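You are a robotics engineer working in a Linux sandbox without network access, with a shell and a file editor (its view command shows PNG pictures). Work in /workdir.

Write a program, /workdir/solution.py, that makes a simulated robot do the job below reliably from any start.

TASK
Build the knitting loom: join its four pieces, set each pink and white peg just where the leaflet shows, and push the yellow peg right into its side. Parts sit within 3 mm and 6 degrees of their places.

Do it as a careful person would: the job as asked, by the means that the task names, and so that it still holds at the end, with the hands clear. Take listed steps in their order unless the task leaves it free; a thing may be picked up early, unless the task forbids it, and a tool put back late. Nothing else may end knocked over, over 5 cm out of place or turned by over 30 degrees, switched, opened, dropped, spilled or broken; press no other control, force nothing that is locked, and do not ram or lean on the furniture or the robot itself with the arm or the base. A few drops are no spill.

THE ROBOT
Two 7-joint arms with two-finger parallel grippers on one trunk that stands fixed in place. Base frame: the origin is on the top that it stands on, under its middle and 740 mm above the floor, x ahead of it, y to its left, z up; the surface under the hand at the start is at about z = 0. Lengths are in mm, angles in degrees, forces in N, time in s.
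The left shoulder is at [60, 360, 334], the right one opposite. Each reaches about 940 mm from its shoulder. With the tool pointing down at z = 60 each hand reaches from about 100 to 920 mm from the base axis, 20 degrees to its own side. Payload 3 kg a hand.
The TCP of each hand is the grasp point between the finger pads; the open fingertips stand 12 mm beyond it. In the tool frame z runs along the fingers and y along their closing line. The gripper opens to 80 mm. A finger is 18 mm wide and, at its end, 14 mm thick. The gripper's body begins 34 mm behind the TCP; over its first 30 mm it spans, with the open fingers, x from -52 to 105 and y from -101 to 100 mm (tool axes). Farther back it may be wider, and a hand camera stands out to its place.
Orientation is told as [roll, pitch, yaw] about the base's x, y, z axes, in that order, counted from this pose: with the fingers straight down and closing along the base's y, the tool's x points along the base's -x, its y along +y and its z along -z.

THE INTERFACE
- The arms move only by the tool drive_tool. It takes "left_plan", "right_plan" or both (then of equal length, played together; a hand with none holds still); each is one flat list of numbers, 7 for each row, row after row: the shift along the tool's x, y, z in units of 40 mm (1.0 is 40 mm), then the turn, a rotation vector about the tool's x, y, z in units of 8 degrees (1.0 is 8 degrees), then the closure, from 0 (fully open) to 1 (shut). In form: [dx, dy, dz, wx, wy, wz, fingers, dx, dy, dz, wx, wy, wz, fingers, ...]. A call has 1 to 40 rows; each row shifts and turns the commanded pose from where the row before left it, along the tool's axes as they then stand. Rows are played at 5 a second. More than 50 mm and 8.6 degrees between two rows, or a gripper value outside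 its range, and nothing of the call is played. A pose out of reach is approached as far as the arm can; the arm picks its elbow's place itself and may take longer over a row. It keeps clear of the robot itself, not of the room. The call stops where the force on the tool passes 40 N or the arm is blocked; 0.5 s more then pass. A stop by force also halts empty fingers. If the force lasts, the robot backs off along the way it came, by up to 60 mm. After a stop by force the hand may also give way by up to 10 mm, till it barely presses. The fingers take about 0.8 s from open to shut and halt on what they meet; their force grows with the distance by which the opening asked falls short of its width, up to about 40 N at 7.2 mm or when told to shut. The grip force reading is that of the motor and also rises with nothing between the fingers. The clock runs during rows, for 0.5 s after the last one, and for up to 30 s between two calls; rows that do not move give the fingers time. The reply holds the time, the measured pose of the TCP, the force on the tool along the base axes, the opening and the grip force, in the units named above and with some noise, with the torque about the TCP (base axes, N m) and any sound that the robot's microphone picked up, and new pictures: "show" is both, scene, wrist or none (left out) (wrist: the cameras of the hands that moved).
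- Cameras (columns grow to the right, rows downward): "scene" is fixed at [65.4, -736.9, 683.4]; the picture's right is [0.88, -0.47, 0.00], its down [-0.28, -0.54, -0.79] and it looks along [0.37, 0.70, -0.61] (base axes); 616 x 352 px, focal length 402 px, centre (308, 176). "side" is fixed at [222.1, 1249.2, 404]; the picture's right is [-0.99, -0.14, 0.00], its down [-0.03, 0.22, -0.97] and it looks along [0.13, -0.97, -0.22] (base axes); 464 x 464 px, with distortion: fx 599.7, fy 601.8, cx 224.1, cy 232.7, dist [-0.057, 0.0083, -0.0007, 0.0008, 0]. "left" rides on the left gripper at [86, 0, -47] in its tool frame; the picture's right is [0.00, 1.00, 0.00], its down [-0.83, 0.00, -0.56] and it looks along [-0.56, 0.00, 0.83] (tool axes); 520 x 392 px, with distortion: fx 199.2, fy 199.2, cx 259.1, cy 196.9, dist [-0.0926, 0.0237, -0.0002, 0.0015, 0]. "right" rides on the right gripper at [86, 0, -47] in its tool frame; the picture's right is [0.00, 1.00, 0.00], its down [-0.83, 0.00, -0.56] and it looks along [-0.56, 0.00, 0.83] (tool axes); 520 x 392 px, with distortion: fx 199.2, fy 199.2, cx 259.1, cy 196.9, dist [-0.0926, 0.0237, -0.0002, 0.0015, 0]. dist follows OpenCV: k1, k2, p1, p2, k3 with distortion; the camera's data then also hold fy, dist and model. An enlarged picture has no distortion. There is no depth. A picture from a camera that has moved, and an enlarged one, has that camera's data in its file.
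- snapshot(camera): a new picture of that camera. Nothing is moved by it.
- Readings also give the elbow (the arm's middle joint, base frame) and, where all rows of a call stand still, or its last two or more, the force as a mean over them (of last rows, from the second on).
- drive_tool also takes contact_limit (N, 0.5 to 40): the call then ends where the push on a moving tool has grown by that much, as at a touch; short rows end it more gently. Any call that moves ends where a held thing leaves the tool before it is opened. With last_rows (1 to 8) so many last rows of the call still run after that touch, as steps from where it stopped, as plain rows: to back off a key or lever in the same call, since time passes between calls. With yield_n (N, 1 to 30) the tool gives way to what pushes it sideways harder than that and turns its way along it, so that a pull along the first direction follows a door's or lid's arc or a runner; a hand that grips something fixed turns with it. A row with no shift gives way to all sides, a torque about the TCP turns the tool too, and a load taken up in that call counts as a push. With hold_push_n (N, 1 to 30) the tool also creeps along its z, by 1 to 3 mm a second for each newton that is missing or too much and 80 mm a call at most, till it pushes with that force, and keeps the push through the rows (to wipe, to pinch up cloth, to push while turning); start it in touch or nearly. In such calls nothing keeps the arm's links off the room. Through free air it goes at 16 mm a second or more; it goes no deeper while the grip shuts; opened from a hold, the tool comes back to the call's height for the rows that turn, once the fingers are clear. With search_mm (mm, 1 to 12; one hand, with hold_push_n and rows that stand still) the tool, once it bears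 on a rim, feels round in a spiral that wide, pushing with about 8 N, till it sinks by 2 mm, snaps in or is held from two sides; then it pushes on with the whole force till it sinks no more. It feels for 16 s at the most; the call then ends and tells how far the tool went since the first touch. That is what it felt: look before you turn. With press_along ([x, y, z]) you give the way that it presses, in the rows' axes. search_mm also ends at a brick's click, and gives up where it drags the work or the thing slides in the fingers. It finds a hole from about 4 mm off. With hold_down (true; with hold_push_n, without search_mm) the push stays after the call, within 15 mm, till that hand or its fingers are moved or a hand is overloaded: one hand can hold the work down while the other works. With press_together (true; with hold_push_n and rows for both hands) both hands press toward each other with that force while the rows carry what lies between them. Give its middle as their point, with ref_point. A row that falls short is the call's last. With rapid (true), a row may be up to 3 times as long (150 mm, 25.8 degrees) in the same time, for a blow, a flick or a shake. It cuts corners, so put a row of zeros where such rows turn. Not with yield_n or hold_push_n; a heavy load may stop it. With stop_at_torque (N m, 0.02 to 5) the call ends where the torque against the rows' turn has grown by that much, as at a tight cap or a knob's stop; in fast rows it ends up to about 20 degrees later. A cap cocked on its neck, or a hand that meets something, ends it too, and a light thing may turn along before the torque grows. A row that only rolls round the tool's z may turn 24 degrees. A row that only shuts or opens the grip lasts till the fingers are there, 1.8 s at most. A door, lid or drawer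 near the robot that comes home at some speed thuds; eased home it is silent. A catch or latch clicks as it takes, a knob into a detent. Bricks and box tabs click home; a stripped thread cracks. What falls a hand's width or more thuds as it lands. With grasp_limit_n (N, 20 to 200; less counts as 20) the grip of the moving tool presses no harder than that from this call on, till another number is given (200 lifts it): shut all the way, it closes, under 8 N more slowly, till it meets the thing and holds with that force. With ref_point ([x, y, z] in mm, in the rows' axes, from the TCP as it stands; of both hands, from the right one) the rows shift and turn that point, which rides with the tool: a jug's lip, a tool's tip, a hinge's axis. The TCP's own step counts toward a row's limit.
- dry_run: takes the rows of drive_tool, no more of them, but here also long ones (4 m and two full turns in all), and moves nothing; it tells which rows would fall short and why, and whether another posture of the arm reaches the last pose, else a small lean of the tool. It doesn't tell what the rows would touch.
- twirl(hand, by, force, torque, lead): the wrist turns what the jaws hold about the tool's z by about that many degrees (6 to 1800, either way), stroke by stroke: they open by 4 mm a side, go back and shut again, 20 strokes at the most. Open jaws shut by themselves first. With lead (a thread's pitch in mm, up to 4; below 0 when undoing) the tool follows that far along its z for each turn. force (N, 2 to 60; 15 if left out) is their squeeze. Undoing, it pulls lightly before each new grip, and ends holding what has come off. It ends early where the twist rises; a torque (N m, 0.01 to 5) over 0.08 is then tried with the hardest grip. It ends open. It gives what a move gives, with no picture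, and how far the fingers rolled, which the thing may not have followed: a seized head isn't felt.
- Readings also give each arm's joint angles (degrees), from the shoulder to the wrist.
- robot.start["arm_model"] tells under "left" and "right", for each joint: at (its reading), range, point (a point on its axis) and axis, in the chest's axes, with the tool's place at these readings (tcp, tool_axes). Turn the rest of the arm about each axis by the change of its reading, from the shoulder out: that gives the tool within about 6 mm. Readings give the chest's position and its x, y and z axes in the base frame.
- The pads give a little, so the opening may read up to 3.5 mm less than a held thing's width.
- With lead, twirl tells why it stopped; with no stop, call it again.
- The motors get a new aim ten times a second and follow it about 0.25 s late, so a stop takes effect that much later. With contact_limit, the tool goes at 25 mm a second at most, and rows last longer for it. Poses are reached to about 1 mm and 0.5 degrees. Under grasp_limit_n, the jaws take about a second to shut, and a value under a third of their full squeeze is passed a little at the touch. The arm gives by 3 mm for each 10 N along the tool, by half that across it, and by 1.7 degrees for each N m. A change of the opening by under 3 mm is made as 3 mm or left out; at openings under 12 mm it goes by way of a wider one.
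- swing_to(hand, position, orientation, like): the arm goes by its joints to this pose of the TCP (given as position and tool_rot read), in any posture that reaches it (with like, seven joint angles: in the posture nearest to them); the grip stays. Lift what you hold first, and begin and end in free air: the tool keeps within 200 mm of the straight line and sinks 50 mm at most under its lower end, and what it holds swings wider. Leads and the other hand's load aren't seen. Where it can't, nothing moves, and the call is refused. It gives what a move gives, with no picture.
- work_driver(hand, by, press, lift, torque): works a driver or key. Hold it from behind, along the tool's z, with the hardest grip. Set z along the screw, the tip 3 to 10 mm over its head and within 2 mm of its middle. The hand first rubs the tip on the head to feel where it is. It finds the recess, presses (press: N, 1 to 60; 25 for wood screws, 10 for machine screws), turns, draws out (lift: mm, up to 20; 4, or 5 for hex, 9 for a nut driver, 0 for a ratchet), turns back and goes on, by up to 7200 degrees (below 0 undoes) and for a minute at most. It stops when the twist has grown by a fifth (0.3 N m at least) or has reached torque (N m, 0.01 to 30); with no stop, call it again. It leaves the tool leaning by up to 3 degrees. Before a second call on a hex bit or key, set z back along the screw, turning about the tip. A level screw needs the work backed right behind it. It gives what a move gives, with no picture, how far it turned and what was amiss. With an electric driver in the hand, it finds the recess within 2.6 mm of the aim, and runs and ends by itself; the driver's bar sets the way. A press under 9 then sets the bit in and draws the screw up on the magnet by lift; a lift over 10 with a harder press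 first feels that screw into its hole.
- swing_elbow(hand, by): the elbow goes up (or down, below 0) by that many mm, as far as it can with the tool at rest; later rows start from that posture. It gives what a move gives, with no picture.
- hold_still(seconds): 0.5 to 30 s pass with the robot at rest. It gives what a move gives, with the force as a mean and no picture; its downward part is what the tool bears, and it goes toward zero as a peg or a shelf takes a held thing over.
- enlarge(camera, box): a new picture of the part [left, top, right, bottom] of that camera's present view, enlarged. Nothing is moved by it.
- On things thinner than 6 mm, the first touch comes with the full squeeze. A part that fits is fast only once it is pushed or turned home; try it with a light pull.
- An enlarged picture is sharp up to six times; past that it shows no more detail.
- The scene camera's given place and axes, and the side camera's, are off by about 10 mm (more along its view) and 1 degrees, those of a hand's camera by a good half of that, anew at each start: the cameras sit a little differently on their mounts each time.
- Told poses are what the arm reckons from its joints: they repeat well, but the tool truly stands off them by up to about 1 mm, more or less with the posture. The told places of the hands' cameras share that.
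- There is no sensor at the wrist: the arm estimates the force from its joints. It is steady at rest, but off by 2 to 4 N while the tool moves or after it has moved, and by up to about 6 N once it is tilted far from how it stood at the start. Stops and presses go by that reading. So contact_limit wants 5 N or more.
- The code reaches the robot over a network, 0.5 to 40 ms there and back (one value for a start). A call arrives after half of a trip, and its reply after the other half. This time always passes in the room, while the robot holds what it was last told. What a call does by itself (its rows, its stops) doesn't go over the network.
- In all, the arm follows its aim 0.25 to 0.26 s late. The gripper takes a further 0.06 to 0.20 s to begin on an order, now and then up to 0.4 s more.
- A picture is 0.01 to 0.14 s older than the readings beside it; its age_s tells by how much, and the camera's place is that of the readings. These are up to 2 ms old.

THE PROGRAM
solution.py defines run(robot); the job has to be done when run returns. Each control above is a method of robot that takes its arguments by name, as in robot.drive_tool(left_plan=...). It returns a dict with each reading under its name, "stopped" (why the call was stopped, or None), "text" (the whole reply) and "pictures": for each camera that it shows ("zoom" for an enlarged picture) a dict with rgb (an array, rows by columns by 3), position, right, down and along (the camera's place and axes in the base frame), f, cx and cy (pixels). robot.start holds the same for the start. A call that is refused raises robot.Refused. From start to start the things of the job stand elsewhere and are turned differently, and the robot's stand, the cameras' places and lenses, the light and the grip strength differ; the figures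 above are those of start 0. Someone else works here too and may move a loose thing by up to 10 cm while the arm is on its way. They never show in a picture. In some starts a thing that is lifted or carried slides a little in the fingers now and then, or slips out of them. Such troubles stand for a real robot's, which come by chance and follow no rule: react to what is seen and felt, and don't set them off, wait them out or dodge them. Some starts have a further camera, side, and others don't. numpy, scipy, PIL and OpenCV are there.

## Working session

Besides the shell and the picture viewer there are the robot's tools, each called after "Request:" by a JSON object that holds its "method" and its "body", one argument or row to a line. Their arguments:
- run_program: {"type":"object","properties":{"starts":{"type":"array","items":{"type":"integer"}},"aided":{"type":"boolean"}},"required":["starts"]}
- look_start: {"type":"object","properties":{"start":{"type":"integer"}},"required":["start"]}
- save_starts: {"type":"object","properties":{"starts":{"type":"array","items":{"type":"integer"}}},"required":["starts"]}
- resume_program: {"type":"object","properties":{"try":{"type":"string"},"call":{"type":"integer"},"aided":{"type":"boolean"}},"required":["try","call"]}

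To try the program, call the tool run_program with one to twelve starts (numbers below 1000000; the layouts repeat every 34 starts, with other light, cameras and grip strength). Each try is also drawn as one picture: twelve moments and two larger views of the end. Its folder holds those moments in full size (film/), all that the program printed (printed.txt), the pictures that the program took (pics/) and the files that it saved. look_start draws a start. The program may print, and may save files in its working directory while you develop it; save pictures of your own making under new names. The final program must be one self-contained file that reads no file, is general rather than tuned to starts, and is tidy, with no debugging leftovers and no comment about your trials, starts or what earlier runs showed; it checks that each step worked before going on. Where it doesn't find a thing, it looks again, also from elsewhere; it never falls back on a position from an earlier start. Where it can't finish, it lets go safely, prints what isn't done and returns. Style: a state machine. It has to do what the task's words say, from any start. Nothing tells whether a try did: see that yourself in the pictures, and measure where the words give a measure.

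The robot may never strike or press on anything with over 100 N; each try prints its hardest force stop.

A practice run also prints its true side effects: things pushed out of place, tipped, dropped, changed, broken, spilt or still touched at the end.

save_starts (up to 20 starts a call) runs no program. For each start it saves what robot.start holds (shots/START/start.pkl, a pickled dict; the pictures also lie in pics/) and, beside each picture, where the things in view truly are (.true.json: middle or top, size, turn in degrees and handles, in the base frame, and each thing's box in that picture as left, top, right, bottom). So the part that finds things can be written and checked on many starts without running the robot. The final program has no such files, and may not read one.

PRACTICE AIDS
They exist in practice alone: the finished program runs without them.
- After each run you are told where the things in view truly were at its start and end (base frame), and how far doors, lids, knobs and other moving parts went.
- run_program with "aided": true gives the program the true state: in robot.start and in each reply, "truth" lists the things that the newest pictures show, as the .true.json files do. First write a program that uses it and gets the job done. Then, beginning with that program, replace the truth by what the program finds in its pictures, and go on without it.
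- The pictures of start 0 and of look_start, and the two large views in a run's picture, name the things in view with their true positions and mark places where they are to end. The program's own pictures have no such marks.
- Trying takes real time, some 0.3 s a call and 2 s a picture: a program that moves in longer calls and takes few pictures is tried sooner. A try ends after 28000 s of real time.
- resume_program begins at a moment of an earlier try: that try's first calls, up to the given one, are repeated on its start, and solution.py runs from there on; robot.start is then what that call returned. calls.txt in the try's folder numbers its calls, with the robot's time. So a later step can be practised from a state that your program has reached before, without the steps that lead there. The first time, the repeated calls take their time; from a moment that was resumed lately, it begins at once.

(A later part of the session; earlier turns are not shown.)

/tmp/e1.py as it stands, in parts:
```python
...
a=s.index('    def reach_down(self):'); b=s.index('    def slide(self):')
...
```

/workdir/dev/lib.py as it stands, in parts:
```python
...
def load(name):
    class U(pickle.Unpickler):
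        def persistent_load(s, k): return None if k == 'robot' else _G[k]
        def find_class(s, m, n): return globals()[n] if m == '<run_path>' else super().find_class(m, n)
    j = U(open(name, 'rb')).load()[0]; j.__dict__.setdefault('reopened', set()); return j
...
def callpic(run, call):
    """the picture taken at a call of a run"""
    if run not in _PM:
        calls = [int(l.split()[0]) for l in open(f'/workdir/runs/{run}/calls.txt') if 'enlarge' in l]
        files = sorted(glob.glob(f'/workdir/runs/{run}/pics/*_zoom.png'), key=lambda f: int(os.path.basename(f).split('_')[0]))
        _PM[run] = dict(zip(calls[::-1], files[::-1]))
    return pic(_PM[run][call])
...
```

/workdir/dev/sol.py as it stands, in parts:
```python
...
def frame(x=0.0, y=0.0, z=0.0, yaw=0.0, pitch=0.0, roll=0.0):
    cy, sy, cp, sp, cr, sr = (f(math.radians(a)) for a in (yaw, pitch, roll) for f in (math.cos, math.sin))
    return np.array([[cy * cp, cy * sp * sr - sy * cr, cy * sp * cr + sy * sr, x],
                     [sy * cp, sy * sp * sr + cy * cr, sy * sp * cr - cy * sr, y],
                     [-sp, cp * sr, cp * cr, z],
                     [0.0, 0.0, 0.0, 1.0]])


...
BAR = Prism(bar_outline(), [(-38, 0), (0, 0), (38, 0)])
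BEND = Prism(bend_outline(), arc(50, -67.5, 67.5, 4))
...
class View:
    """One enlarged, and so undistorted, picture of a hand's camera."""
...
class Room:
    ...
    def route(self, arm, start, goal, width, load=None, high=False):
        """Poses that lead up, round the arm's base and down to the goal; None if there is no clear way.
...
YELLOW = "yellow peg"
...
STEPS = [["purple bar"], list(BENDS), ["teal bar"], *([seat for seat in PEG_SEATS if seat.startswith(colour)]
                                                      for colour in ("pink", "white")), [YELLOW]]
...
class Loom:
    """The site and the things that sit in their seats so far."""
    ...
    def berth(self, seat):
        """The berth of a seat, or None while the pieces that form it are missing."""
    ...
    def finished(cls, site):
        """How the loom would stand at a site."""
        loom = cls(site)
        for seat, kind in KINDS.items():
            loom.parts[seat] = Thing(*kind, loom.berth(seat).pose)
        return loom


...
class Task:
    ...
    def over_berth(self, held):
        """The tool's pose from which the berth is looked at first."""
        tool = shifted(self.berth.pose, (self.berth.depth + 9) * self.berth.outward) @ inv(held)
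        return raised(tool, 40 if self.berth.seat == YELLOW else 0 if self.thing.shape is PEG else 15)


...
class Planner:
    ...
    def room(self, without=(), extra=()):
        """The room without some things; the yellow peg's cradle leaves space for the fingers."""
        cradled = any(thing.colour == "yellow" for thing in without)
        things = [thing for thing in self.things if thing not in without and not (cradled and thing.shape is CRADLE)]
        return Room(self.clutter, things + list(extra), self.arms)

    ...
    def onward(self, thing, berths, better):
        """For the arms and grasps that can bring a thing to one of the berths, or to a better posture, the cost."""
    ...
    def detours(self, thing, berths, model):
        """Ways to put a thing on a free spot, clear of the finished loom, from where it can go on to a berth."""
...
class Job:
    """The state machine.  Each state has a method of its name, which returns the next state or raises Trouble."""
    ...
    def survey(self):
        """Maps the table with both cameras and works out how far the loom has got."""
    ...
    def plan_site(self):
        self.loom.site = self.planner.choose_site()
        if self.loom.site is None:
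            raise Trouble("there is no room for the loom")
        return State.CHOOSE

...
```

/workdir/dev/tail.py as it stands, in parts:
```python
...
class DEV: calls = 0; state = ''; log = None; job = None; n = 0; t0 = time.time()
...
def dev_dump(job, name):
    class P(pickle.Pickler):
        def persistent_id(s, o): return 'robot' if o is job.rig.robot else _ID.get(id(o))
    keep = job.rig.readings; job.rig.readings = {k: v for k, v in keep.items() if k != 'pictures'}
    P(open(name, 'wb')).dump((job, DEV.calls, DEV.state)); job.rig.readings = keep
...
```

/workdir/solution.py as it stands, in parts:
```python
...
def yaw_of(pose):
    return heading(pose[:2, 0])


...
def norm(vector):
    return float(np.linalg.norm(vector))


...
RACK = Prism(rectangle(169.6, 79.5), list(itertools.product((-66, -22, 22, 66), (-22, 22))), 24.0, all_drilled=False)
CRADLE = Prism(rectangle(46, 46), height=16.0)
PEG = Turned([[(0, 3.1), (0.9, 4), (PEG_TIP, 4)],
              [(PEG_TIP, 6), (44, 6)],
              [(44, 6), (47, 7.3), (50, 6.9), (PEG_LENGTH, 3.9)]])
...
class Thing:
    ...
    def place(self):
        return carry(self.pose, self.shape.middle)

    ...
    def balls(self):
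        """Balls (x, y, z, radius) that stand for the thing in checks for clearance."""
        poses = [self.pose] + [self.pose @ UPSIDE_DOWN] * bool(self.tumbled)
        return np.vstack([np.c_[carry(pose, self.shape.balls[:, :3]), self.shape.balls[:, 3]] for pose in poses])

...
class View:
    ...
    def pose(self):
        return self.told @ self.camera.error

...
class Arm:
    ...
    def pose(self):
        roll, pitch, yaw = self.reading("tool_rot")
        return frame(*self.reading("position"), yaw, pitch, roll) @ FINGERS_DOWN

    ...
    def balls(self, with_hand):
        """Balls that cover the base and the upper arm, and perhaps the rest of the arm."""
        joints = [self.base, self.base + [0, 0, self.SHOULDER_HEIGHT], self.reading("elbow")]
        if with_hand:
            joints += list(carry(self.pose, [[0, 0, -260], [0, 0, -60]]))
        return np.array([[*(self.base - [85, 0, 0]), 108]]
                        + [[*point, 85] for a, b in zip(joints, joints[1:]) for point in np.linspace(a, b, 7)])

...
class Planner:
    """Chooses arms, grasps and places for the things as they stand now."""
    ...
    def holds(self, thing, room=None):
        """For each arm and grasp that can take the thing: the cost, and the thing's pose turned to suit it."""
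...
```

View /tmp/b.png

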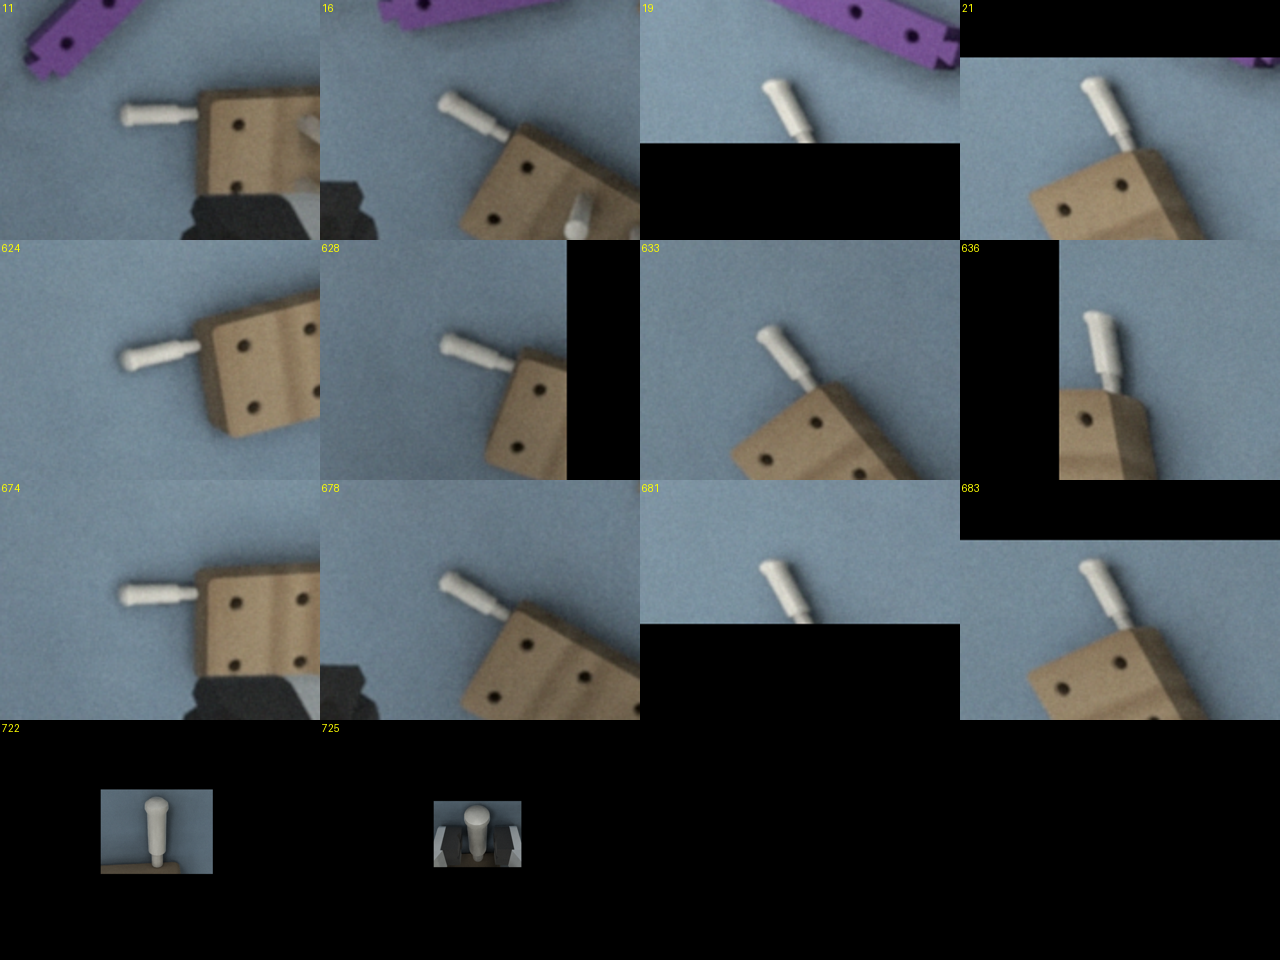

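```bash
cd /workdir && grep -n "class Rig" -A48 src/40_arms.py; grep -n "class Clutter" -A110 src/30_finding.py; cat dev/build.sh; head -12 runs/082_start264/calls.txt
```

```text
7:class Rig:
8-    """The robot's controls, its latest readings and its two arms."""
9-
10-    def __init__(self, robot):
11-        self.robot = robot
12-        self.readings = dict(robot.start)
13-        self.arms = [Arm(self, "right", -1), Arm(self, "left", 1)]
14-
15-    def call(self, control, **arguments):
16-        try:
17-            reply = getattr(self.robot, control)(**arguments)
18-        except self.robot.Refused as refusal:
19-            raise Trouble(f"{control} was refused: {refusal}") from None
20-        if control != "dry_run":
21-            self.readings.update(reply)
22-        return reply
23-
24-
25-class Arm:
26-    """One arm with its hand and camera.
27-
28-    A stance is a tool pose told from the arm's base: bearing, radius, height, yaw from the bearing, pitch, roll.
29-    The drift takes a pose as the latest picture has it to the same pose as the arm's readings have it.
30-    """
31-    SHOULDER_HEIGHT = 334.0
32-    PARKING, FAR_PARKING = -45, -100
33-    TILES = ([30, 0, 270, 181], [250, 0, 490, 181], [30, 160, 270, 341], [250, 160, 490, 341])
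34-
35-    def __init__(self, rig, name, side):
36-        self.rig = rig
37-        self.name = name
38-        self.side = side
39-        self.base = np.add(rig.readings["arm_model"][name]["point"][0], rig.readings["chest position"]) * [1, 1, 0]
40-        self.lens = {key: rig.readings["pictures"][name].get(key) for key in ("f", "cx", "cy", "dist")}
41-        self.camera = Camera()
42-        self.closure = 0.0
43-        self.drift = np.eye(4)
44-        self.parked = None
45-
46-    def reading(self, name):
47-        return np.array(self.rig.readings[f"{self.name}_{name}"], float)
48-
49-    @property
50-    def pose(self):
51-        roll, pitch, yaw = self.reading("tool_rot")
52-        return frame(*self.reading("position"), yaw, pitch, roll) @ FINGERS_DOWN
53-
54-    @property
55-    def width(self):
311:class Clutter:
312-    """Whatever else stands on the table, carved out of the space in which the pictures don't show the table."""
313-    CELL = 6.0
314-    LEAFLET_SLOPE = math.tan(math.radians(61))
315-
316-    def __init__(self, views, things):
317-        plan = Plan(views, ((-60, 900), (-1200, 900)), self.CELL)
318-        bare, known = [], []
319-        for view in views:
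320-            bare.append(cv2.erode(np.float32(view.likeness("table") > 0.5) * view.clear, np.ones((3, 3))))
321-            mask = np.zeros(view.clear.shape, np.uint8)
322-            for thing in things:
323-                view.fill(mask, thing.bounds, 1)
324-            known.append(cv2.dilate(mask, np.ones((13, 13))))
325-
326-        def count(masks, z):
327-            return sum(plan.lay(view, np.float32(mask), z) for view, mask in zip(views, masks))
328-
329-        free = count(bare, 0) > 0.3
330-        self.outline = self._table_outline(plan, free)
331-        self.wall = self._far_edge()
332-        cells = plan.places(*np.indices(free.shape).reshape(2, -1))
333-        on_table = (outside(cells, self.outline) < -self.CELL).reshape(free.shape)
334-        unexplained = count([view.clear * (1 - mask) for view, mask in zip(views, known)], 0) > 0.5
335-        solid = cv2.morphologyEx(np.uint8(on_table & unexplained & ~free), cv2.MORPH_OPEN, np.ones((2, 2)))
336-        heights, rising = np.zeros(free.shape), solid > 0
337-        for z in range(15, 301, 15):
338-            heights[rising] = z
339-            rising &= count(bare, z) < 0.3
340-        self._slope_leaflets(solid, heights, (cells @ self.wall[:2] - self.wall[2]).reshape(free.shape))
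341-        self.balls = self._stack(plan, heights)
342-
343-    @staticmethod
344-    def _table_outline(plan, free):
345-        _, labels, stats, _ = cv2.connectedComponentsWithStats(cv2.morphologyEx(np.uint8(free), cv2.MORPH_OPEN,
346-                                                                                np.ones((3, 3))))
347-        cells = plan.places(*np.nonzero(labels == 1 + stats[1:, cv2.CC_STAT_AREA].argmax()))
348-        return cv2.approxPolyDP(cv2.convexHull(np.float32(cells)), 6, True)[:, 0]
349-
350-    def _far_edge(self):
351-        """The wall behind the table, as its normal and its distance from the origin."""
352-        normals = (np.roll(self.outline, -1, 0) - self.outline)[:, ::-1] * [1, -1]
353-        longest = np.argmax(normals[:, 0] * (normals[:, 0] > 2 * np.abs(normals[:, 1])))
354-        normal = normals[longest] / norm(normals[longest])
355-        return np.r_[normal, self.outline[longest] @ normal]
356-
357-    def _slope_leaflets(self, solid, heights, depth):
358-        """A wide thing that reaches back to the wall is a leaflet, and leans back."""
359-        count, labels = cv2.connectedComponents(cv2.morphologyEx(solid, cv2.MORPH_CLOSE, np.ones((3, 3))))
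360-        for label in range(1, count):
361-            part = labels == label
362-            if part.sum() * self.CELL ** 2 > 40000 and depth[part].max() > -60:
363-                heights[part] = np.minimum(self.LEAFLET_SLOPE * (depth[part] - depth[part].min() + self.CELL), 265)
364-
365-    def _stack(self, plan, heights):
366-        lowest_near = cv2.erode(heights, np.ones((3, 3)))
367-        rows, columns = np.nonzero(heights)
368-        balls = [(*place, z, self.CELL / 2) for place, row, column in zip(plan.places(rows, columns), rows, columns)
369-                 for z in np.arange(heights[row, column], lowest_near[row, column] - 1, -14)]
370-        return np.array(balls).reshape(-1, 4)
371-
372-
373-# ---------------------------------------------------------------- calibrating the cameras
374-
375-PAD_CORNERS = np.array([(8.8, 9.7, 10.1), (11.85, 7.73, -6.2), (-6.3, 7.43, -6.47)])
376-
377-
378-def pad_contour(width):
379-    """The edges of the black finger pads, in the tool's frame."""
380-    tip, near, far = PAD_CORNERS + [0, width / 2, 0]
381-    inward = np.array([0, -5, 0])
382-    edges = [(tip + inward, tip), (tip, near), (near, far), (far, far + inward)]
383-    points = np.vstack([np.linspace(a, b, 10)[1:-1] for a, b in edges])
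384-    tangents = np.repeat([(b - a) / norm(b - a) for a, b in edges], 8, axis=0)
385-    outward = np.repeat([(0, 0, 1), (0, 1, 0), (0, 1, 0), (-1, 0, 0)], 8, axis=0)
386-    both = [np.vstack([part, part * [1, -1, 1]]) for part in (points, tangents, outward)]
387-    return Contour(*both, np.full(64, Contour.SKYLINE))
388-
389-
390-def match_pads(view, reach):
391-    contour = pad_contour(view.width)
392-    contour = contour.select(view.contains(view.project(carry(view.tool, contour.points)), 8))
393-    return match_edges(view, contour, view.tool, ["black"], reach)
394-
395-
396-def learn_table_colour(camera, views):
397-    grid = np.c_[np.mgrid[150:450:10, -700:400:10].reshape(2, -1).T, np.zeros(3300)]
398-    tints = [view.sample(view.tints, view.project(grid[view.contains(view.project(grid))])) for view in views]
399-    camera.table = np.median(np.vstack(tints), axis=0)
400-
401-
402-def find_pads(camera, views):
403-    """Tries out shifts of the camera on its mount until the pads are where they belong."""
404-    shifts = np.mgrid[-15:15.1:1.5, -15:15.1:1.5, -35:35.1:2.5].reshape(3, -1).T
405-    scores = np.zeros(len(shifts))
406-    for view in views:
407-        contour = pad_contour(view.width)
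408-        for sign in (1, -1):
409-            points = carry(view.tool, (contour.points - 1.5 * sign * contour.outward)[::2])
410-            points = points[view.contains(view.project(points, view.told))]
411-            if len(points):
412-                pixels = view.project(points - (shifts @ view.told[:3, :3].T)[:, None], view.told)
413-                scores += sign * view.sample(view.likeness("black"), pixels).sum(1)
414-    camera.error = frame(*shifts[scores.argmax()])
415-
416-
417-def adjust(cameras, pads, sightings):
418-    """Finds the cameras' errors and the things' places that agree best with all the matched edges."""
419-    def settle(values):
420-        for camera, six in zip(cameras, values[:6 * len(cameras)].reshape(-1, 6)):
421-            camera.error = twist(six)
#!/bin/bash
cd /workdir; python3 - "$@" <<'P'
import glob,sys
parts=[open(f).read().strip('\n') for f in sorted(glob.glob('src/*.py'))]
open('dev/sol.py','w').write('\n\n\n'.join(parts)+'\n')
open('solution.py','w').write('\n\n\n'.join(parts+[open(f).read().strip('\n') for f in sys.argv[1:]])+'\n')
P
1 1.5 s drive_tool
2 4.2 s drive_tool
3 7.3 s swing_to
4 8.7 s swing_to
5 9.4 s drive_tool
6 11.1 s swing_to
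7 11.1 s enlarge
8 11.2 s enlarge
9 11.2 s enlarge
10 11.3 s enlarge
11 13.1 s swing_to
12 13.2 s enlarge
```

Request:
{"method": "save_starts", "body": {
  "starts": [264]
}}

```text
shots/264: start.pkl, pics/000_scene.true.json, pics/000_right.true.json, pics/000_left.true.json, pics/000_side.true.json
```

```bash
cd /workdir && cat > dev/three.py <<'E'
def run(robot):
    DEV.log = open('log.txt', 'w'); DEV.calls = 1
    start = pickle.load(open('/workdir/shots/264/start.pkl', 'rb'))
    class R:
        def __getattr__(s, n): return getattr(robot, n)
    r = R(); r.start = {**start, **{k: v for k, v in robot.start.items() if k != 'pictures'}}
    job = Job(r)
    for k in range(3):
        job.survey(); dev_dump(job, f'after{k}.pkl')
        if k == 0:
            job.plan_site(); site = job.loom.site
    print('done')
E
bash dev/build.sh dev/tail.py dev/three.py
```

```text
(no output)
```

Request:
{"method": "resume_program", "body": {
  "try": "082_start264",
  "call": 1
}}

```text
start 264: the program ran to its end; ended at 136 s after 151 calls; force stops 0; side effects: none; picture: runs/084_start264/film.png
truly, at the start (base frame, mm): knitting loom bar middle [271.0, -750.0, 11.0], turned 56.0 degrees; knitting loom bar middle [315.0, -383.0, 11.0], turned 47.0 degrees; knitting loom bend middle [531.0, -156.0, 11.0], turned -75.0 degrees; knitting loom bend middle [177.0, -550.0, 11.0], turned 57.0 degrees; loom peg middle [225.0, -275.0, 36.0], turned -77.0 degrees; loom peg middle [258.0, -222.0, 36.0], turned -77.0 degrees; loom peg middle [267.0, -265.0, 36.0], turned -77.0 degrees; loom peg middle [300.0, -212.0, 36.0], turned -77.0 degrees; loom peg middle [310.0, -255.0, 36.0], turned -77.0 degrees; loom peg middle [343.0, -202.0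, 36.0], turned -77.0 degrees; loom peg middle [326.0, -824.0, 6.0], turned -91.0 degrees; loom peg middle [190.0, -850.0, 26.0], turned -101.0 degrees; loom peg middle [416.0, -808.0, 36.0], turned -78.0 degrees; loom peg middle [425.0, -851.0, 36.0], turned -78.0 degrees; loom peg middle [459.0, -799.0, 36.0], turned -78.0 degrees; loom peg middle [468.0, -842.0, 36.0], turned -78.0 degrees
truly, at the end (base frame, mm): knitting loom bar middle [271.0, -750.0, 11.0], turned 56.0 degrees; knitting loom bar middle [315.0, -383.0, 11.0], turned 47.0 degrees; knitting loom bend middle [531.0, -156.0, 11.0], turned -75.0 degrees; knitting loom bend middle [177.0, -550.0, 11.0], turned 57.0 degrees; loom peg middle [225.0, -275.0, 36.0], turned -77.0 degrees; loom peg middle [258.0, -222.0, 36.0], turned -77.0 degrees; loom peg middle [267.0, -265.0, 36.0], turned -77.0 degrees; loom peg middle [300.0, -212.0, 36.0], turned -77.0 degrees; loom peg middle [310.0, -255.0, 36.0], turned -77.0 degrees; loom peg middle [343.0, -202.0, 36.0], turned -77.0 degrees; loom peg middle [326.0, -824.0, 6.0], turned -91.0 degrees; loom peg middle [190.0, -850.0, 26.0], turned -101.0 degrees; loom peg middle [416.0, -808.0, 36.0], turned -78.0 degrees; loom peg middle [425.0, -851.0, 36.0], turned -78.0 degrees; loom peg middle [459.0, -799.0, 36.0], turned -78.0 degrees; loom peg middle [468.0, -842.0, 36.0], turned -78.0 degrees
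done
```

```bash
cd /workdir && cp /tmp/solution_081.py solution.py && cat runs/084_start264/log.txt; cat > /tmp/w.py <<'E'
exec(open('/workdir/dev/lib.py').read())
ims=[]
for k in range(3):
    j=load(f'/workdir/runs/084_start264/after{k}.pkl')
    print(k,[(t.name,t.place.round().tolist(),round(yaw_of(t.pose))) for t in j.things if t.shape in (RACK,CRADLE)])
    peg=min((t for t in j.things if t.shape is PEG),key=lambda t:norm(t.place-[326,-824,6]))
    print(peg.place, peg.pose[:3,2], peg.upright)
    keep=[t for t in j.things if t.shape in (RACK,CRADLE) or t.colour=='yellow']+[peg]
    pl=Planner(j.rig.arms,j.clutter,keep)
    h=pl.holds(peg); print(len(h),sorted(round(c,1) for c,_ in h.values())[:10])
    b=j.clutter.balls; near=b[np.linalg.norm(b[:,:2]-peg.place[:2],axis=1)<130]
    print('near clutter',len(near), near[:,2].max() if len(near) else None)
    im=np.full((700,560,3),255,np.uint8)
    def px(p): return (int((p[0]-50)*0.8),int((-p[1]-150)*0.8))
    cv2.polylines(im,[np.int32([px(p) for p in j.clutter.outline])],True,(0,160,0))
    for t in j.things:
        for q in t.balls(): cv2.circle(im,px(q),max(1,int(q[3]*.8)),(200,200,200),-1)
    for q in b[np.argsort(b[:,2])]: cv2.circle(im,px(q),3,(255-min(255,int(q[2]*2)),0,min(255,int(q[2]*2))),-1)
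    ims.append(im)
cv2.imwrite('/tmp/b.png',np.hstack(ims))
E
python3 /tmp/w.py
```

```text
SURVEY call 1 clock 1.5 real 0
  found {'wood_f': 3, 'teal_f': 3, 'purple_f': 1, 'pink': 7, 'white': 7, 'yellow': 1} lying 1 seated 0 MB 383
PLAN_SITE call 54 clock 36.3 real 78
  site [375.  45.] -15.0
SURVEY call 54 clock 36.3 real 97
  found {'wood_f': 3, 'teal_f': 3, 'purple_f': 1, 'pink': 7, 'white': 7, 'yellow': 1} lying 1 seated 0 MB 441
SURVEY call 103 clock 92.1 real 186
  found {'wood_f': 3, 'teal_f': 3, 'purple_f': 1, 'pink': 7, 'white': 7, 'yellow': 1} lying 1 seated 0 MB 443
0 [('wood bar', [441.0, -825.0, 12.0], 12), ('wood bar', [284.0, -238.0, 12.0], 13), ('wood bar', [367.0, -668.0, 8.0], -159)]
[ 325.23 -823.48    7.78] [-0.98 -0.17  0.04] False
20 [np.float64(0.1), np.float64(0.1), np.float64(0.4), np.float64(0.4), np.float64(0.7), np.float64(0.7), np.float64(1.4), np.float64(1.5), np.float64(2.1), np.float64(2.1)]
near clutter 0 None
1 [('wood bar', [441.0, -825.0, 12.0], 12), ('wood bar', [284.0, -238.0, 12.0], 13), ('wood bar', [367.0, -669.0, 8.0], -161)]
[ 325.39 -823.59    7.44] [-0.98 -0.17  0.04] False
20 [np.float64(0.1), np.float64(0.1), np.float64(0.4), np.float64(0.4), np.float64(0.7), np.float64(0.7), np.float64(1.5), np.float64(1.7), np.float64(2.1), np.float64(2.1)]
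near clutter 0 None
2 [('wood bar', [441.0, -825.0, 12.0], 12), ('wood bar', [284.0, -238.0, 12.0], 13), ('wood bar', [367.0, -668.0, 8.0], -159)]
[ 325.26 -824.19    6.77] [-0.98 -0.17  0.04] False
20 [np.float64(0.1), np.float64(0.1), np.float64(0.4), np.float64(0.4), np.float64(0.7), np.float64(0.7), np.float64(1.8), np.float64(2.1), np.float64(2.1), np.float64(2.1)]
near clutter 0 None
```

View /tmp/b.png

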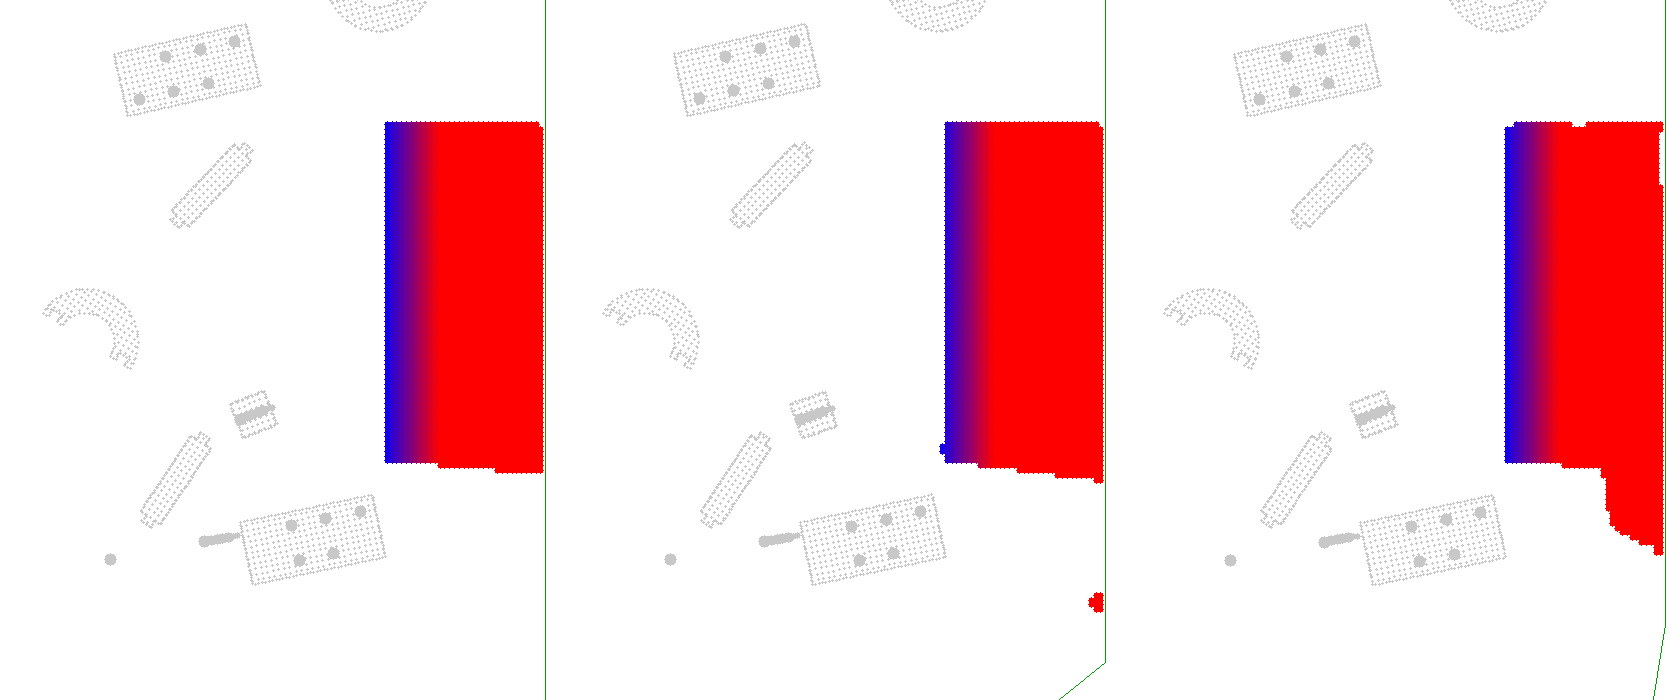

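```bash
cd /workdir && cat > /tmp/w2.py <<'E'
exec(open('/workdir/dev/lib.py').read())
ims=[]
print(STEPS)
for k in range(3):
    j=load(f'/workdir/runs/084_start264/after{k}.pkl')
    site=frame(375,46,0,-14)
    m=Loom.finished(site)
    peg=min((t for t in j.things if t.shape is PEG),key=lambda t:norm(t.place-[326,-824,6]))
    keep=[t for t in j.things if t.shape in (RACK,CRADLE) or t.colour=='yellow']+[peg]
    seat='white peg 6'
    parts=[p for s,p in m.parts.items() if s not in (seat,YELLOW)]
    pl=Planner(j.rig.arms,j.clutter,keep+parts)
    b=m.berth(seat); print(k,b.pose[:3,3].round())
    on=pl.onward(replace(peg,pose=frame()),[b],[])
    print(' onward',sorted((round(c,1),a.name) for (a,g),c in on.items())[:8])
    d=list(pl.detours(peg,[b],m)); print(' detours',len(d),sorted(round(t.cost,1) for t in d)[:5])
    bb=j.clutter.balls
    im=np.full((700,560,3),255,np.uint8)
    def px(p): return (int((p[0]-50)*0.8),int((-p[1]+600)*0.8))
    cv2.polylines(im,[np.int32([px(p) for p in j.clutter.outline])],True,(0,160,0))
    for t in keep+parts:
        for q in t.balls(): cv2.circle(im,px(q),max(1,int(q[3]*.8)),(200,200,200) if t.shape is not PEG else (90,90,90),-1)
    for q in bb[np.argsort(bb[:,2])]: cv2.circle(im,px(q),3,(255-min(255,int(q[2])),0,min(255,int(q[2]))),-1)
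    cv2.circle(im,px(b.pose[:3,3]),5,(0,200,0),-1)
    ims.append(im)
cv2.imwrite('/tmp/b.png',np.hstack(ims))
E
python3 /tmp/w2.py
```

```text
[['purple bar'], ['right bend', 'left bend'], ['teal bar'], ['pink peg 1', 'pink peg 2', 'pink peg 3', 'pink peg 4', 'pink peg 5', 'pink peg 6', 'pink peg 7'], ['white peg 1', 'white peg 2', 'white peg 3', 'white peg 4', 'white peg 5', 'white peg 6', 'white peg 7'], ['yellow peg']]
0 [279.  90.   8.]
 onward [(np.float64(0.4), 'left'), (np.float64(0.4), 'right'), (np.float64(2.0), 'left'), (np.float64(2.0), 'right'), (np.float64(2.9), 'left'), (np.float64(3.1), 'left'), (np.float64(3.1), 'right'), (np.float64(3.7), 'right')]
 detours 49 [np.float64(5.7), np.float64(5.7), np.float64(5.7), np.float64(5.7), np.float64(5.7)]
1 [279.  90.   8.]
 onward [(np.float64(0.4), 'left'), (np.float64(0.4), 'right'), (np.float64(2.0), 'left'), (np.float64(2.0), 'right'), (np.float64(2.9), 'left'), (np.float64(3.1), 'left'), (np.float64(3.1), 'right'), (np.float64(3.7), 'right')]
 detours 49 [np.float64(5.7), np.float64(5.7), np.float64(5.7), np.float64(5.8), np.float64(5.8)]
2 [279.  90.   8.]
 onward [(np.float64(0.4), 'left'), (np.float64(0.4), 'right'), (np.float64(2.0), 'left'), (np.float64(2.0), 'right'), (np.float64(2.9), 'left'), (np.float64(3.1), 'left'), (np.float64(3.1), 'right'), (np.float64(3.7), 'right')]
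 detours 49 [np.float64(5.7), np.float64(5.7), np.float64(5.7), np.float64(5.7), np.float64(5.7)]
```

View /tmp/b.png

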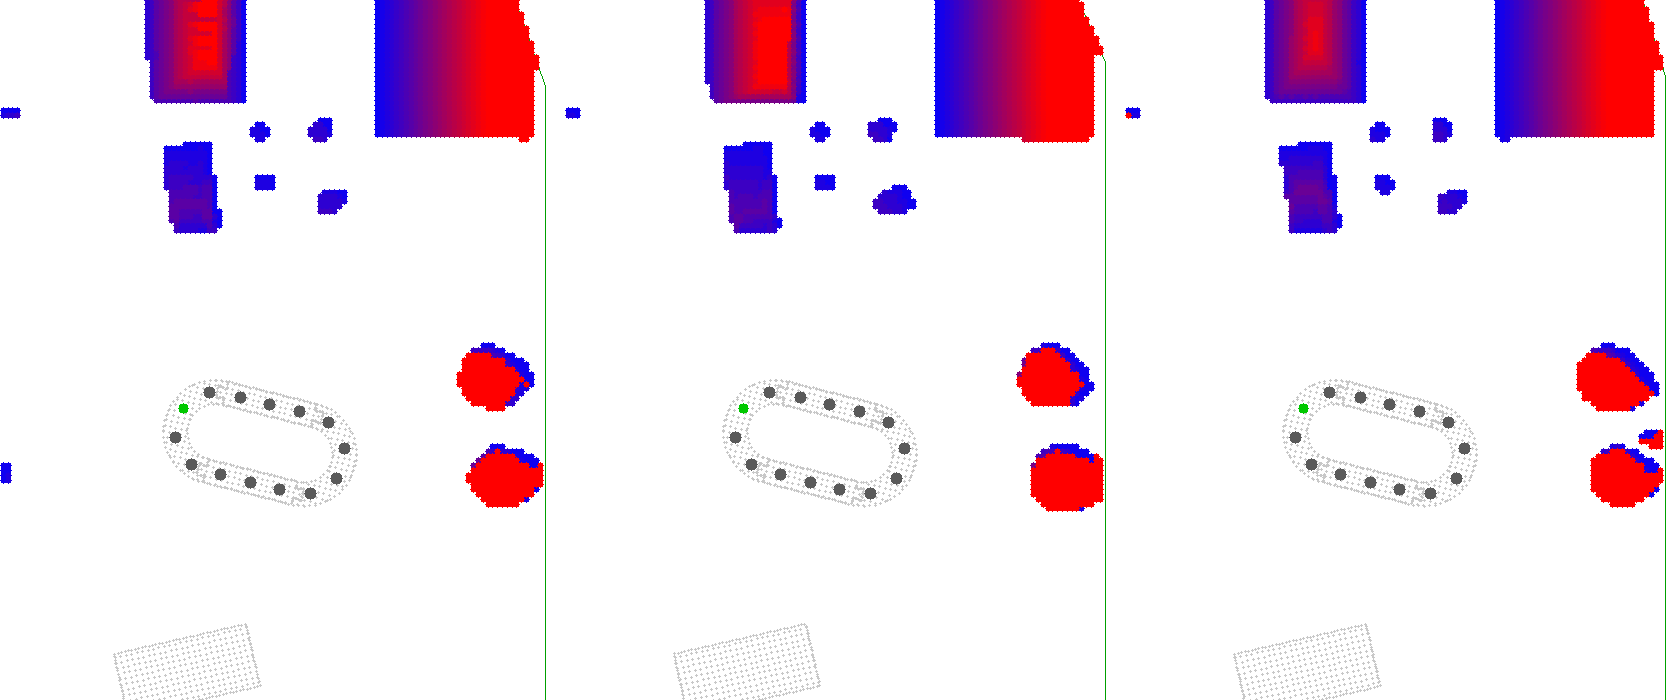

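```bash
cd /workdir && cat > /tmp/w3.py <<'E'
exec(open('/workdir/dev/lib.py').read())
RUN='082_start264'
calls=[int(l.split()[0]) for l in open(f'/workdir/runs/{RUN}/calls.txt') if 'enlarge' in l]
def views_for(k,first):
    j=load(sorted(glob.glob('/workdir/runs/084_start264/st*_swept.pkl'))[k])
    cs=[c for c in calls if c>=first][:36]
    return j,[View(callpic(RUN,c),*rest) for c,(_,*rest) in zip(cs,j.dev_views)]
which=sys.argv[1]
k,first={'a':(1,142),'b':(2,577),'c':(0,626)}[which]
j0=load('/workdir/runs/084_start264/after1.pkl')
j,views=views_for(k,first)
for v in views:
    pass
if k==0:
    for a,b in zip(j.rig.arms,j0.rig.arms): a.camera.__dict__.update(b.camera.__dict__)
    j.clutter=j0.clutter; j.surveys=3
    views=[View(callpic(RUN,c),*rest) for c,(_,*rest) in zip([c for c in calls if c>=first][:36],j.dev_views)]
site=frame(375.3,46.5,0,-14)
m=Loom.finished(site)
peg=min((t for t in j0.things if t.shape is PEG),key=lambda t:norm(t.place-[326,-824,6]))
if which!='a':
    del m.parts['white peg 6']; m.parts.pop(YELLOW,None)
    j.things=[t for t in j0.things if t.shape in (RACK,CRADLE) or t.colour=='yellow']+[peg]+list(m.parts.values())
    j.loom=m
else:
    m.parts={s:p for s,p in m.parts.items() if s=='purple bar'}
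    j.things=[t for t in j0.things if t.shape not in (BAR,BEND)]+list(m.parts.values()); j.loom=m
j.side_hole_sought=True
j.sweep=lambda shift: views
print(j.survey())
del j.sweep
print([(t.name,t.place.round().tolist(),t.upright if t.shape is PEG else '') for t in j.things if t not in j.loom.parts.values()])
print(list(j.loom.parts))
j.__dict__.pop('dev_views',None)
j.rig.robot=object()
dev_dump(j,f'/tmp/re_{which}.pkl')
E
cd /tmp && for w in a b c; do (python3 /tmp/w3.py $w > /tmp/w3_$w.txt 2>&1 &) ; done; sleep 100; while pgrep -f w3.py >/dev/null; do sleep 3; done; tail -n 8 /tmp/w3_?.txt
```

```text
==> /tmp/w3_a.txt <==
SURVEY call 0 clock 92.1 real 1
  found {'wood_f': 3, 'purple_f': 1, 'teal_f': 3, 'pink': 7, 'white': 7, 'yellow': 1} lying 1 seated 2 MB 417
State.CHOOSE
[('wood bar', [441.0, -824.0, 12.0], ''), ('wood bar', [284.0, -238.0, 12.0], ''), ('teal bend', [215.0, -708.0, 11.0], ''), ('teal bar', [315.0, -382.0, 11.0], ''), ('pink peg', [258.0, -221.0, 37.0], np.True_), ('pink peg', [310.0, -254.0, 38.0], np.True_), ('pink peg', [268.0, -264.0, 37.0], np.True_), ('pink peg', [344.0, -202.0, 37.0], np.True_), ('pink peg', [225.0, -274.0, 38.0], np.True_), ('pink peg', [301.0, -211.0, 37.0], np.True_), ('pink peg', [122.0, -127.0, 28.0], np.True_), ('white peg', [458.0, -799.0, 37.0], np.True_), ('white peg', [501.0, -790.0, 36.0], np.True_), ('white peg', [414.0, -805.0, 38.0], np.True_), ('white peg', [467.0, -842.0, 36.0], np.True_), ('white peg', [424.0, -849.0, 38.0], np.True_), ('white peg', [326.0, -823.0, 7.0], np.False_), ('white peg', [189.0, -849.0, 27.0], np.True_), ('yellow peg', [369.0, -666.0, 17.0], np.False_), ('wood bar', [367.0, -667.0, 8.0], '')]
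['purple bar', 'right bend']

==> /tmp/w3_b.txt <==
SURVEY call 0 clock 135.5 real 1
  found {'wood_f': 3, 'purple_f': 1, 'teal_f': 3, 'pink': 7, 'white': 6, 'yellow': 1} lying 0 seated 17 MB 417
State.CHOOSE
[('wood bar', [439.0, -823.0, 12.0], ''), ('wood bar', [283.0, -236.0, 12.0], ''), ('yellow peg', [370.0, -667.0, 17.0], np.False_), ('wood bar', [367.0, -668.0, 8.0], '')]
['purple bar', 'right bend', 'left bend', 'teal bar', 'pink peg 1', 'white peg 1', 'pink peg 2', 'white peg 2', 'pink peg 3', 'white peg 3', 'pink peg 4', 'white peg 4', 'pink peg 5', 'white peg 5', 'pink peg 6', 'pink peg 7', 'white peg 7']

==> /tmp/w3_c.txt <==
SURVEY call 0 clock 36.3 real 1
  found {'wood_f': 3, 'purple_f': 1, 'teal_f': 3, 'pink': 7, 'white': 7, 'yellow': 1} lying 1 seated 17 MB 417
State.CHOOSE
[('wood bar', [440.0, -823.0, 12.0], ''), ('wood bar', [283.0, -236.0, 12.0], ''), ('white peg', [325.0, -824.0, 7.0], np.False_), ('yellow peg', [370.0, -667.0, 16.0], np.False_), ('wood bar', [367.0, -668.0, 8.0], '')]
['purple bar', 'right bend', 'left bend', 'teal bar', 'pink peg 1', 'white peg 1', 'pink peg 2', 'white peg 2', 'pink peg 3', 'white peg 3', 'pink peg 4', 'white peg 4', 'pink peg 5', 'white peg 5', 'pink peg 6', 'pink peg 7', 'white peg 7']
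```

```bash
cd /workdir && grep -n "^def find_pegs" -B75 -A60 src/30_finding.py
```

```text
205-def lying_pose(place, height=6.5, slope=2.3):
206-    """A peg that lies with its middle over this place and its head toward the place's x."""
207-    return place @ frame(z=height, pitch=90 - slope) @ frame(z=-PEG_LENGTH / 2)
208-
209-
210-def end_for_end(pose):
211-    """A lying peg's pose with head and tip changed over; on a level support the head stays the higher end."""
212-    slope = math.degrees(math.asin(pose[2, 2]))
213-    middle = frame(z=PEG_LENGTH / 2)
214-    return pose @ middle @ frame(roll=180) @ frame(pitch=-2 * slope * (abs(slope) < 5)) @ inv(middle)
215-
216-
217-def covered(points, things):
218-    """Whether a rack or a piece lies under or over one of these points."""
219-    return any(thing.shape.covers(carry(inv(thing.pose), points)).any()
220-               for thing in things if thing.shape in (RACK, BAR, BEND) and not thing.tumbled)
221-
222-
223-def overlap(peg, other):
224-    return other.shape is PEG and np.linalg.norm(peg.balls()[:, None, :3] - other.balls()[:, :3], axis=2).min() < 7
225-
226-
227-def peg_contrast(views, peg, others):
228-    """How much more of its colour is seen along a peg than to its left or to its right."""
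229-    axis = carry(peg.pose, np.outer([20, 28, 35, 41, 45, 48, 50], [0, 0, 1]))
230-    rows = []
231-    for view in views:
232-        across = np.cross(peg.pose[:3, 2], axis[-1] - view.eye)
233-        points = axis[in_sight(view, axis, others)][:, None] + np.outer([0, -11, 11], across / norm(across))
234-        rows += list(view.sample(view.likeness(peg.colour), view.project(points)))
235-    middle, left, right = np.mean(rows, axis=0) if len(rows) > 2 else np.zeros(3)
236-    return middle - max(left, right)
237-
238-
239-def lying_guesses(plan, colour, height, slopes):
240-    places = plan.spot(plan.evidence(colour, [height]), rectangle(46, 8), np.arange(0, 180, 10), 0.3, 8)
241-    return [lying_pose(place @ frame(yaw=turn) @ frame(-3), height, slope)
242-            for place, turn, slope in itertools.product(places, (0, 180), slopes)]
243-
244-
245-def usual_guesses(plan, colour, things):
246-    """Poses at which a peg of this colour may lie, stand or sit, each with the slack and the reach for its fit."""
247-    loose = lying_guesses(plan, colour, 6.5, [2.3])
248-    if colour == "yellow":
249-        loose += lying_guesses(plan, colour, CRADLE.height - 0.3, [0])
250-        seated = [bar.pose @ SIDE_HOLE @ frame(z=-PEG_TIP) for bar in of_kind(things, BAR, "purple")]
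251-    else:
252-        loose += plan.spot(plan.evidence(colour, [34, 42, 49]), arc(3.5, 0, 330, 12), [0], 0.16, 18, (6, 11))
253-        seated = [host.pose @ seat for host in things if host.shape is not PEG for seat in host.shape.peg_seats]
254-    return ([(pose, ON_TABLE, 6) for pose in loose if not covered(carry(pose, PEG.middle), things)]
255-            + [(pose, ON_TABLE, 3) for pose in seated])
256-
257-
258-def fallen_guesses(plan, colour, things):
259-    """The same for a peg that has fallen onto a rack or a piece, or leans on one."""
260-    poses = lying_guesses(plan, colour, HEIGHT + 7.5, [2.3]) + lying_guesses(plan, colour, 19, [-28, 28])
261-    return [(pose, FALLEN, 8) for pose in poses if covered(carry(pose, PEG.balls[:, :3]), things)]
262-
263-
264-def confirm_pegs(guesses, colour, views, things):
265-    """The pegs near the guesses that aren't among the things, the likeliest first."""
266-    candidates = []
267-    for guess, slack, reach in guesses:
268-        near = neighbours(Thing(PEG, colour, guess), things)
269-        fit = fit_shape(PEG, [colour], guess, views, slack, reach, near)
270-        peg = Thing(PEG, colour, fit.pose)
271-        if fit.quality > 0.58 and peg_contrast(views, peg, near) > 0.35:
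272-            candidates.append((fit.quality - reach / 40, peg))
273-    found = []
274-    for _, peg in sorted(candidates, key=lambda candidate: -candidate[0]):
275-        if not any(overlap(peg, other) for other in things + found):
276-            found.append(peg)
277-    return found
278-
279-
280:def find_pegs(plan, colour, things, former=()):
281-    """The pegs of one colour.  The places of former ones are tried too, and odd places if some are missing."""
282-    guesses = usual_guesses(plan, colour, things) + [(peg.pose, ON_TABLE, 6) for peg in of_kind(former, PEG, colour)]
283-    found = confirm_pegs(guesses, colour, plan.views, things)
284-    if len(found) < STOCK[PEG, colour]:
285-        found += confirm_pegs(fallen_guesses(plan, colour, things), colour, plan.views, things + found)
286-    return found[:STOCK[PEG, colour]]
287-
288-
289-def on_cradle(peg):
290-    """Whether the yellow peg is neither on the table nor in the purple bar."""
291-    return peg.place[2] > 13.5
292-
293-
294-def cradle_under(peg):
295-    return Thing(CRADLE, "wood", frame(*carry(peg.pose, [0, 0, 29])[:2], 0, heading(peg.pose[:3, 2])))
296-
297-
298-def side_hole_contrast(view, bar_pose):
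299-    """How much the place of the side hole differs from the wall beside it; near 0 on the plain side."""
300-    patch = np.mgrid[-7:7.1:0.5, -7:7.1:0.5, :1].reshape(3, -1).T
301-
302-    def roughness(along):
303-        light = view.sample(view.tints[..., 2], view.project(carry(bar_pose @ frame(along) @ SIDE_HOLE, patch)))
304-        light = cv2.GaussianBlur(light.reshape(29, 29), (0, 0), 1.5).ravel()
305-        shading = np.c_[patch[:, :2], patch[:, 0] ** 2, np.ones(len(patch))]
306-        return np.std(light - shading @ np.linalg.lstsq(shading, light, rcond=None)[0])
307-
308-    return roughness(0) - min(roughness(-19), roughness(19))
309-
310-
311-class Clutter:
312-    """Whatever else stands on the table, carved out of the space in which the pictures don't show the table."""
313-    CELL = 6.0
314-    LEAFLET_SLOPE = math.tan(math.radians(61))
315-
316-    def __init__(self, views, things):
317-        plan = Plan(views, ((-60, 900), (-1200, 900)), self.CELL)
318-        bare, known = [], []
319-        for view in views:
320-            bare.append(cv2.erode(np.float32(view.likeness("table") > 0.5) * view.clear, np.ones((3, 3))))
321-            mask = np.zeros(view.clear.shape, np.uint8)
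322-            for thing in things:
323-                view.fill(mask, thing.bounds, 1)
324-            known.append(cv2.dilate(mask, np.ones((13, 13))))
325-
326-        def count(masks, z):
327-            return sum(plan.lay(view, np.float32(mask), z) for view, mask in zip(views, masks))
328-
329-        free = count(bare, 0) > 0.3
330-        self.outline = self._table_outline(plan, free)
331-        self.wall = self._far_edge()
332-        cells = plan.places(*np.indices(free.shape).reshape(2, -1))
333-        on_table = (outside(cells, self.outline) < -self.CELL).reshape(free.shape)
334-        unexplained = count([view.clear * (1 - mask) for view, mask in zip(views, known)], 0) > 0.5
335-        solid = cv2.morphologyEx(np.uint8(on_table & unexplained & ~free), cv2.MORPH_OPEN, np.ones((2, 2)))
336-        heights, rising = np.zeros(free.shape), solid > 0
337-        for z in range(15, 301, 15):
338-            heights[rising] = z
339-            rising &= count(bare, z) < 0.3
340-        self._slope_leaflets(solid, heights, (cells @ self.wall[:2] - self.wall[2]).reshape(free.shape))
```

```bash
cd /workdir && cat > /tmp/w4.py <<'E'
exec(open('/workdir/dev/lib.py').read())
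ims=[]
ja=load('/tmp/re_a.pkl')
peg=min((t for t in ja.things if t.shape is PEG),key=lambda t:norm(t.place-[326,-824,6]))
print(peg.pose)
for w in 'abc':
    j=load(f'/tmp/re_{w}.pkl')
    site=frame(375,46,0,-14)
    m=Loom.finished(site)
    keep=[t for t in j.things if t.shape in (RACK,CRADLE) or t.colour=='yellow']+[peg]
    seat='white peg 6'
    parts=[p for s,p in m.parts.items() if s not in (seat,YELLOW)]
    pl=Planner(j.rig.arms,j.clutter,keep+parts)
    b=m.berth(seat); print(w,len(pl.holds(peg)))
    on=pl.onward(replace(peg,pose=frame()),[b],[])
    print(' onward',len(on))
    d=list(pl.detours(peg,[b],m)); print(' detours',len(d),sorted(round(t.cost,1) for t in d)[:5])
    ok=[]
    for task in sorted(d,key=lambda t:t.cost)[:10]:
        arm,held=task.arm,inv(task.grasp.pose)
        there=pl.room().route(arm,arm.pose,task.over_pick,task.grasp.opening)
        onward=pl.room([peg]).route(arm,task.pick,task.over_berth(held),task.grasp.opening,(PEG,held))
        ok.append((bool(there),bool(onward)))
    print(ok)
    bb=j.clutter.balls
    im=np.full((900,420,3),255,np.uint8)
    def px(p): return (int((p[0]+80)*0.5),int((-p[1]+600)*0.5))
    cv2.polylines(im,[np.int32([px(p) for p in j.clutter.outline])],True,(0,160,0))
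    for t in keep+parts:
        for q in t.balls(): cv2.circle(im,px(q),max(1,int(q[3]*.5)),(200,200,200) if t.shape is not PEG else (90,90,90),-1)
    for q in bb[np.argsort(bb[:,2])]: cv2.circle(im,px(q),2,(255-min(255,int(q[2])),0,min(255,int(q[2]))),-1)
    cv2.circle(im,px(b.pose[:3,3]),4,(0,200,0),-1)
    ims.append(im)
cv2.imwrite('/tmp/b.png',np.hstack(ims))
E
python3 /tmp/w4.py
```

```text
[[  -0.04    0.18   -0.98  351.54]
 [  -0.01   -0.98   -0.18 -818.51]
 [  -1.      0.      0.04    6.05]
 [   0.      0.      0.      1.  ]]
a 20
 onward 20
 detours 49 [np.float64(5.7), np.float64(5.7), np.float64(5.7), np.float64(5.7), np.float64(5.7)]
[(True, True), (True, True), (True, True), (True, True), (True, True), (True, True), (True, True), (True, True), (True, True), (True, True)]
b 20
 onward 20
 detours 47 [np.float64(10.4), np.float64(10.4), np.float64(10.4), np.float64(10.4), np.float64(10.4)]
[(True, True), (True, True), (True, True), (True, True), (True, True), (True, True), (True, True), (True, True), (True, True), (True, True)]
c 20
 onward 20
 detours 49 [np.float64(5.7), np.float64(5.7), np.float64(5.7), np.float64(5.7), np.float64(5.7)]
[(True, True), (True, True), (True, True), (True, True), (True, True), (True, True), (True, True), (True, True), (True, True), (True, True)]
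```

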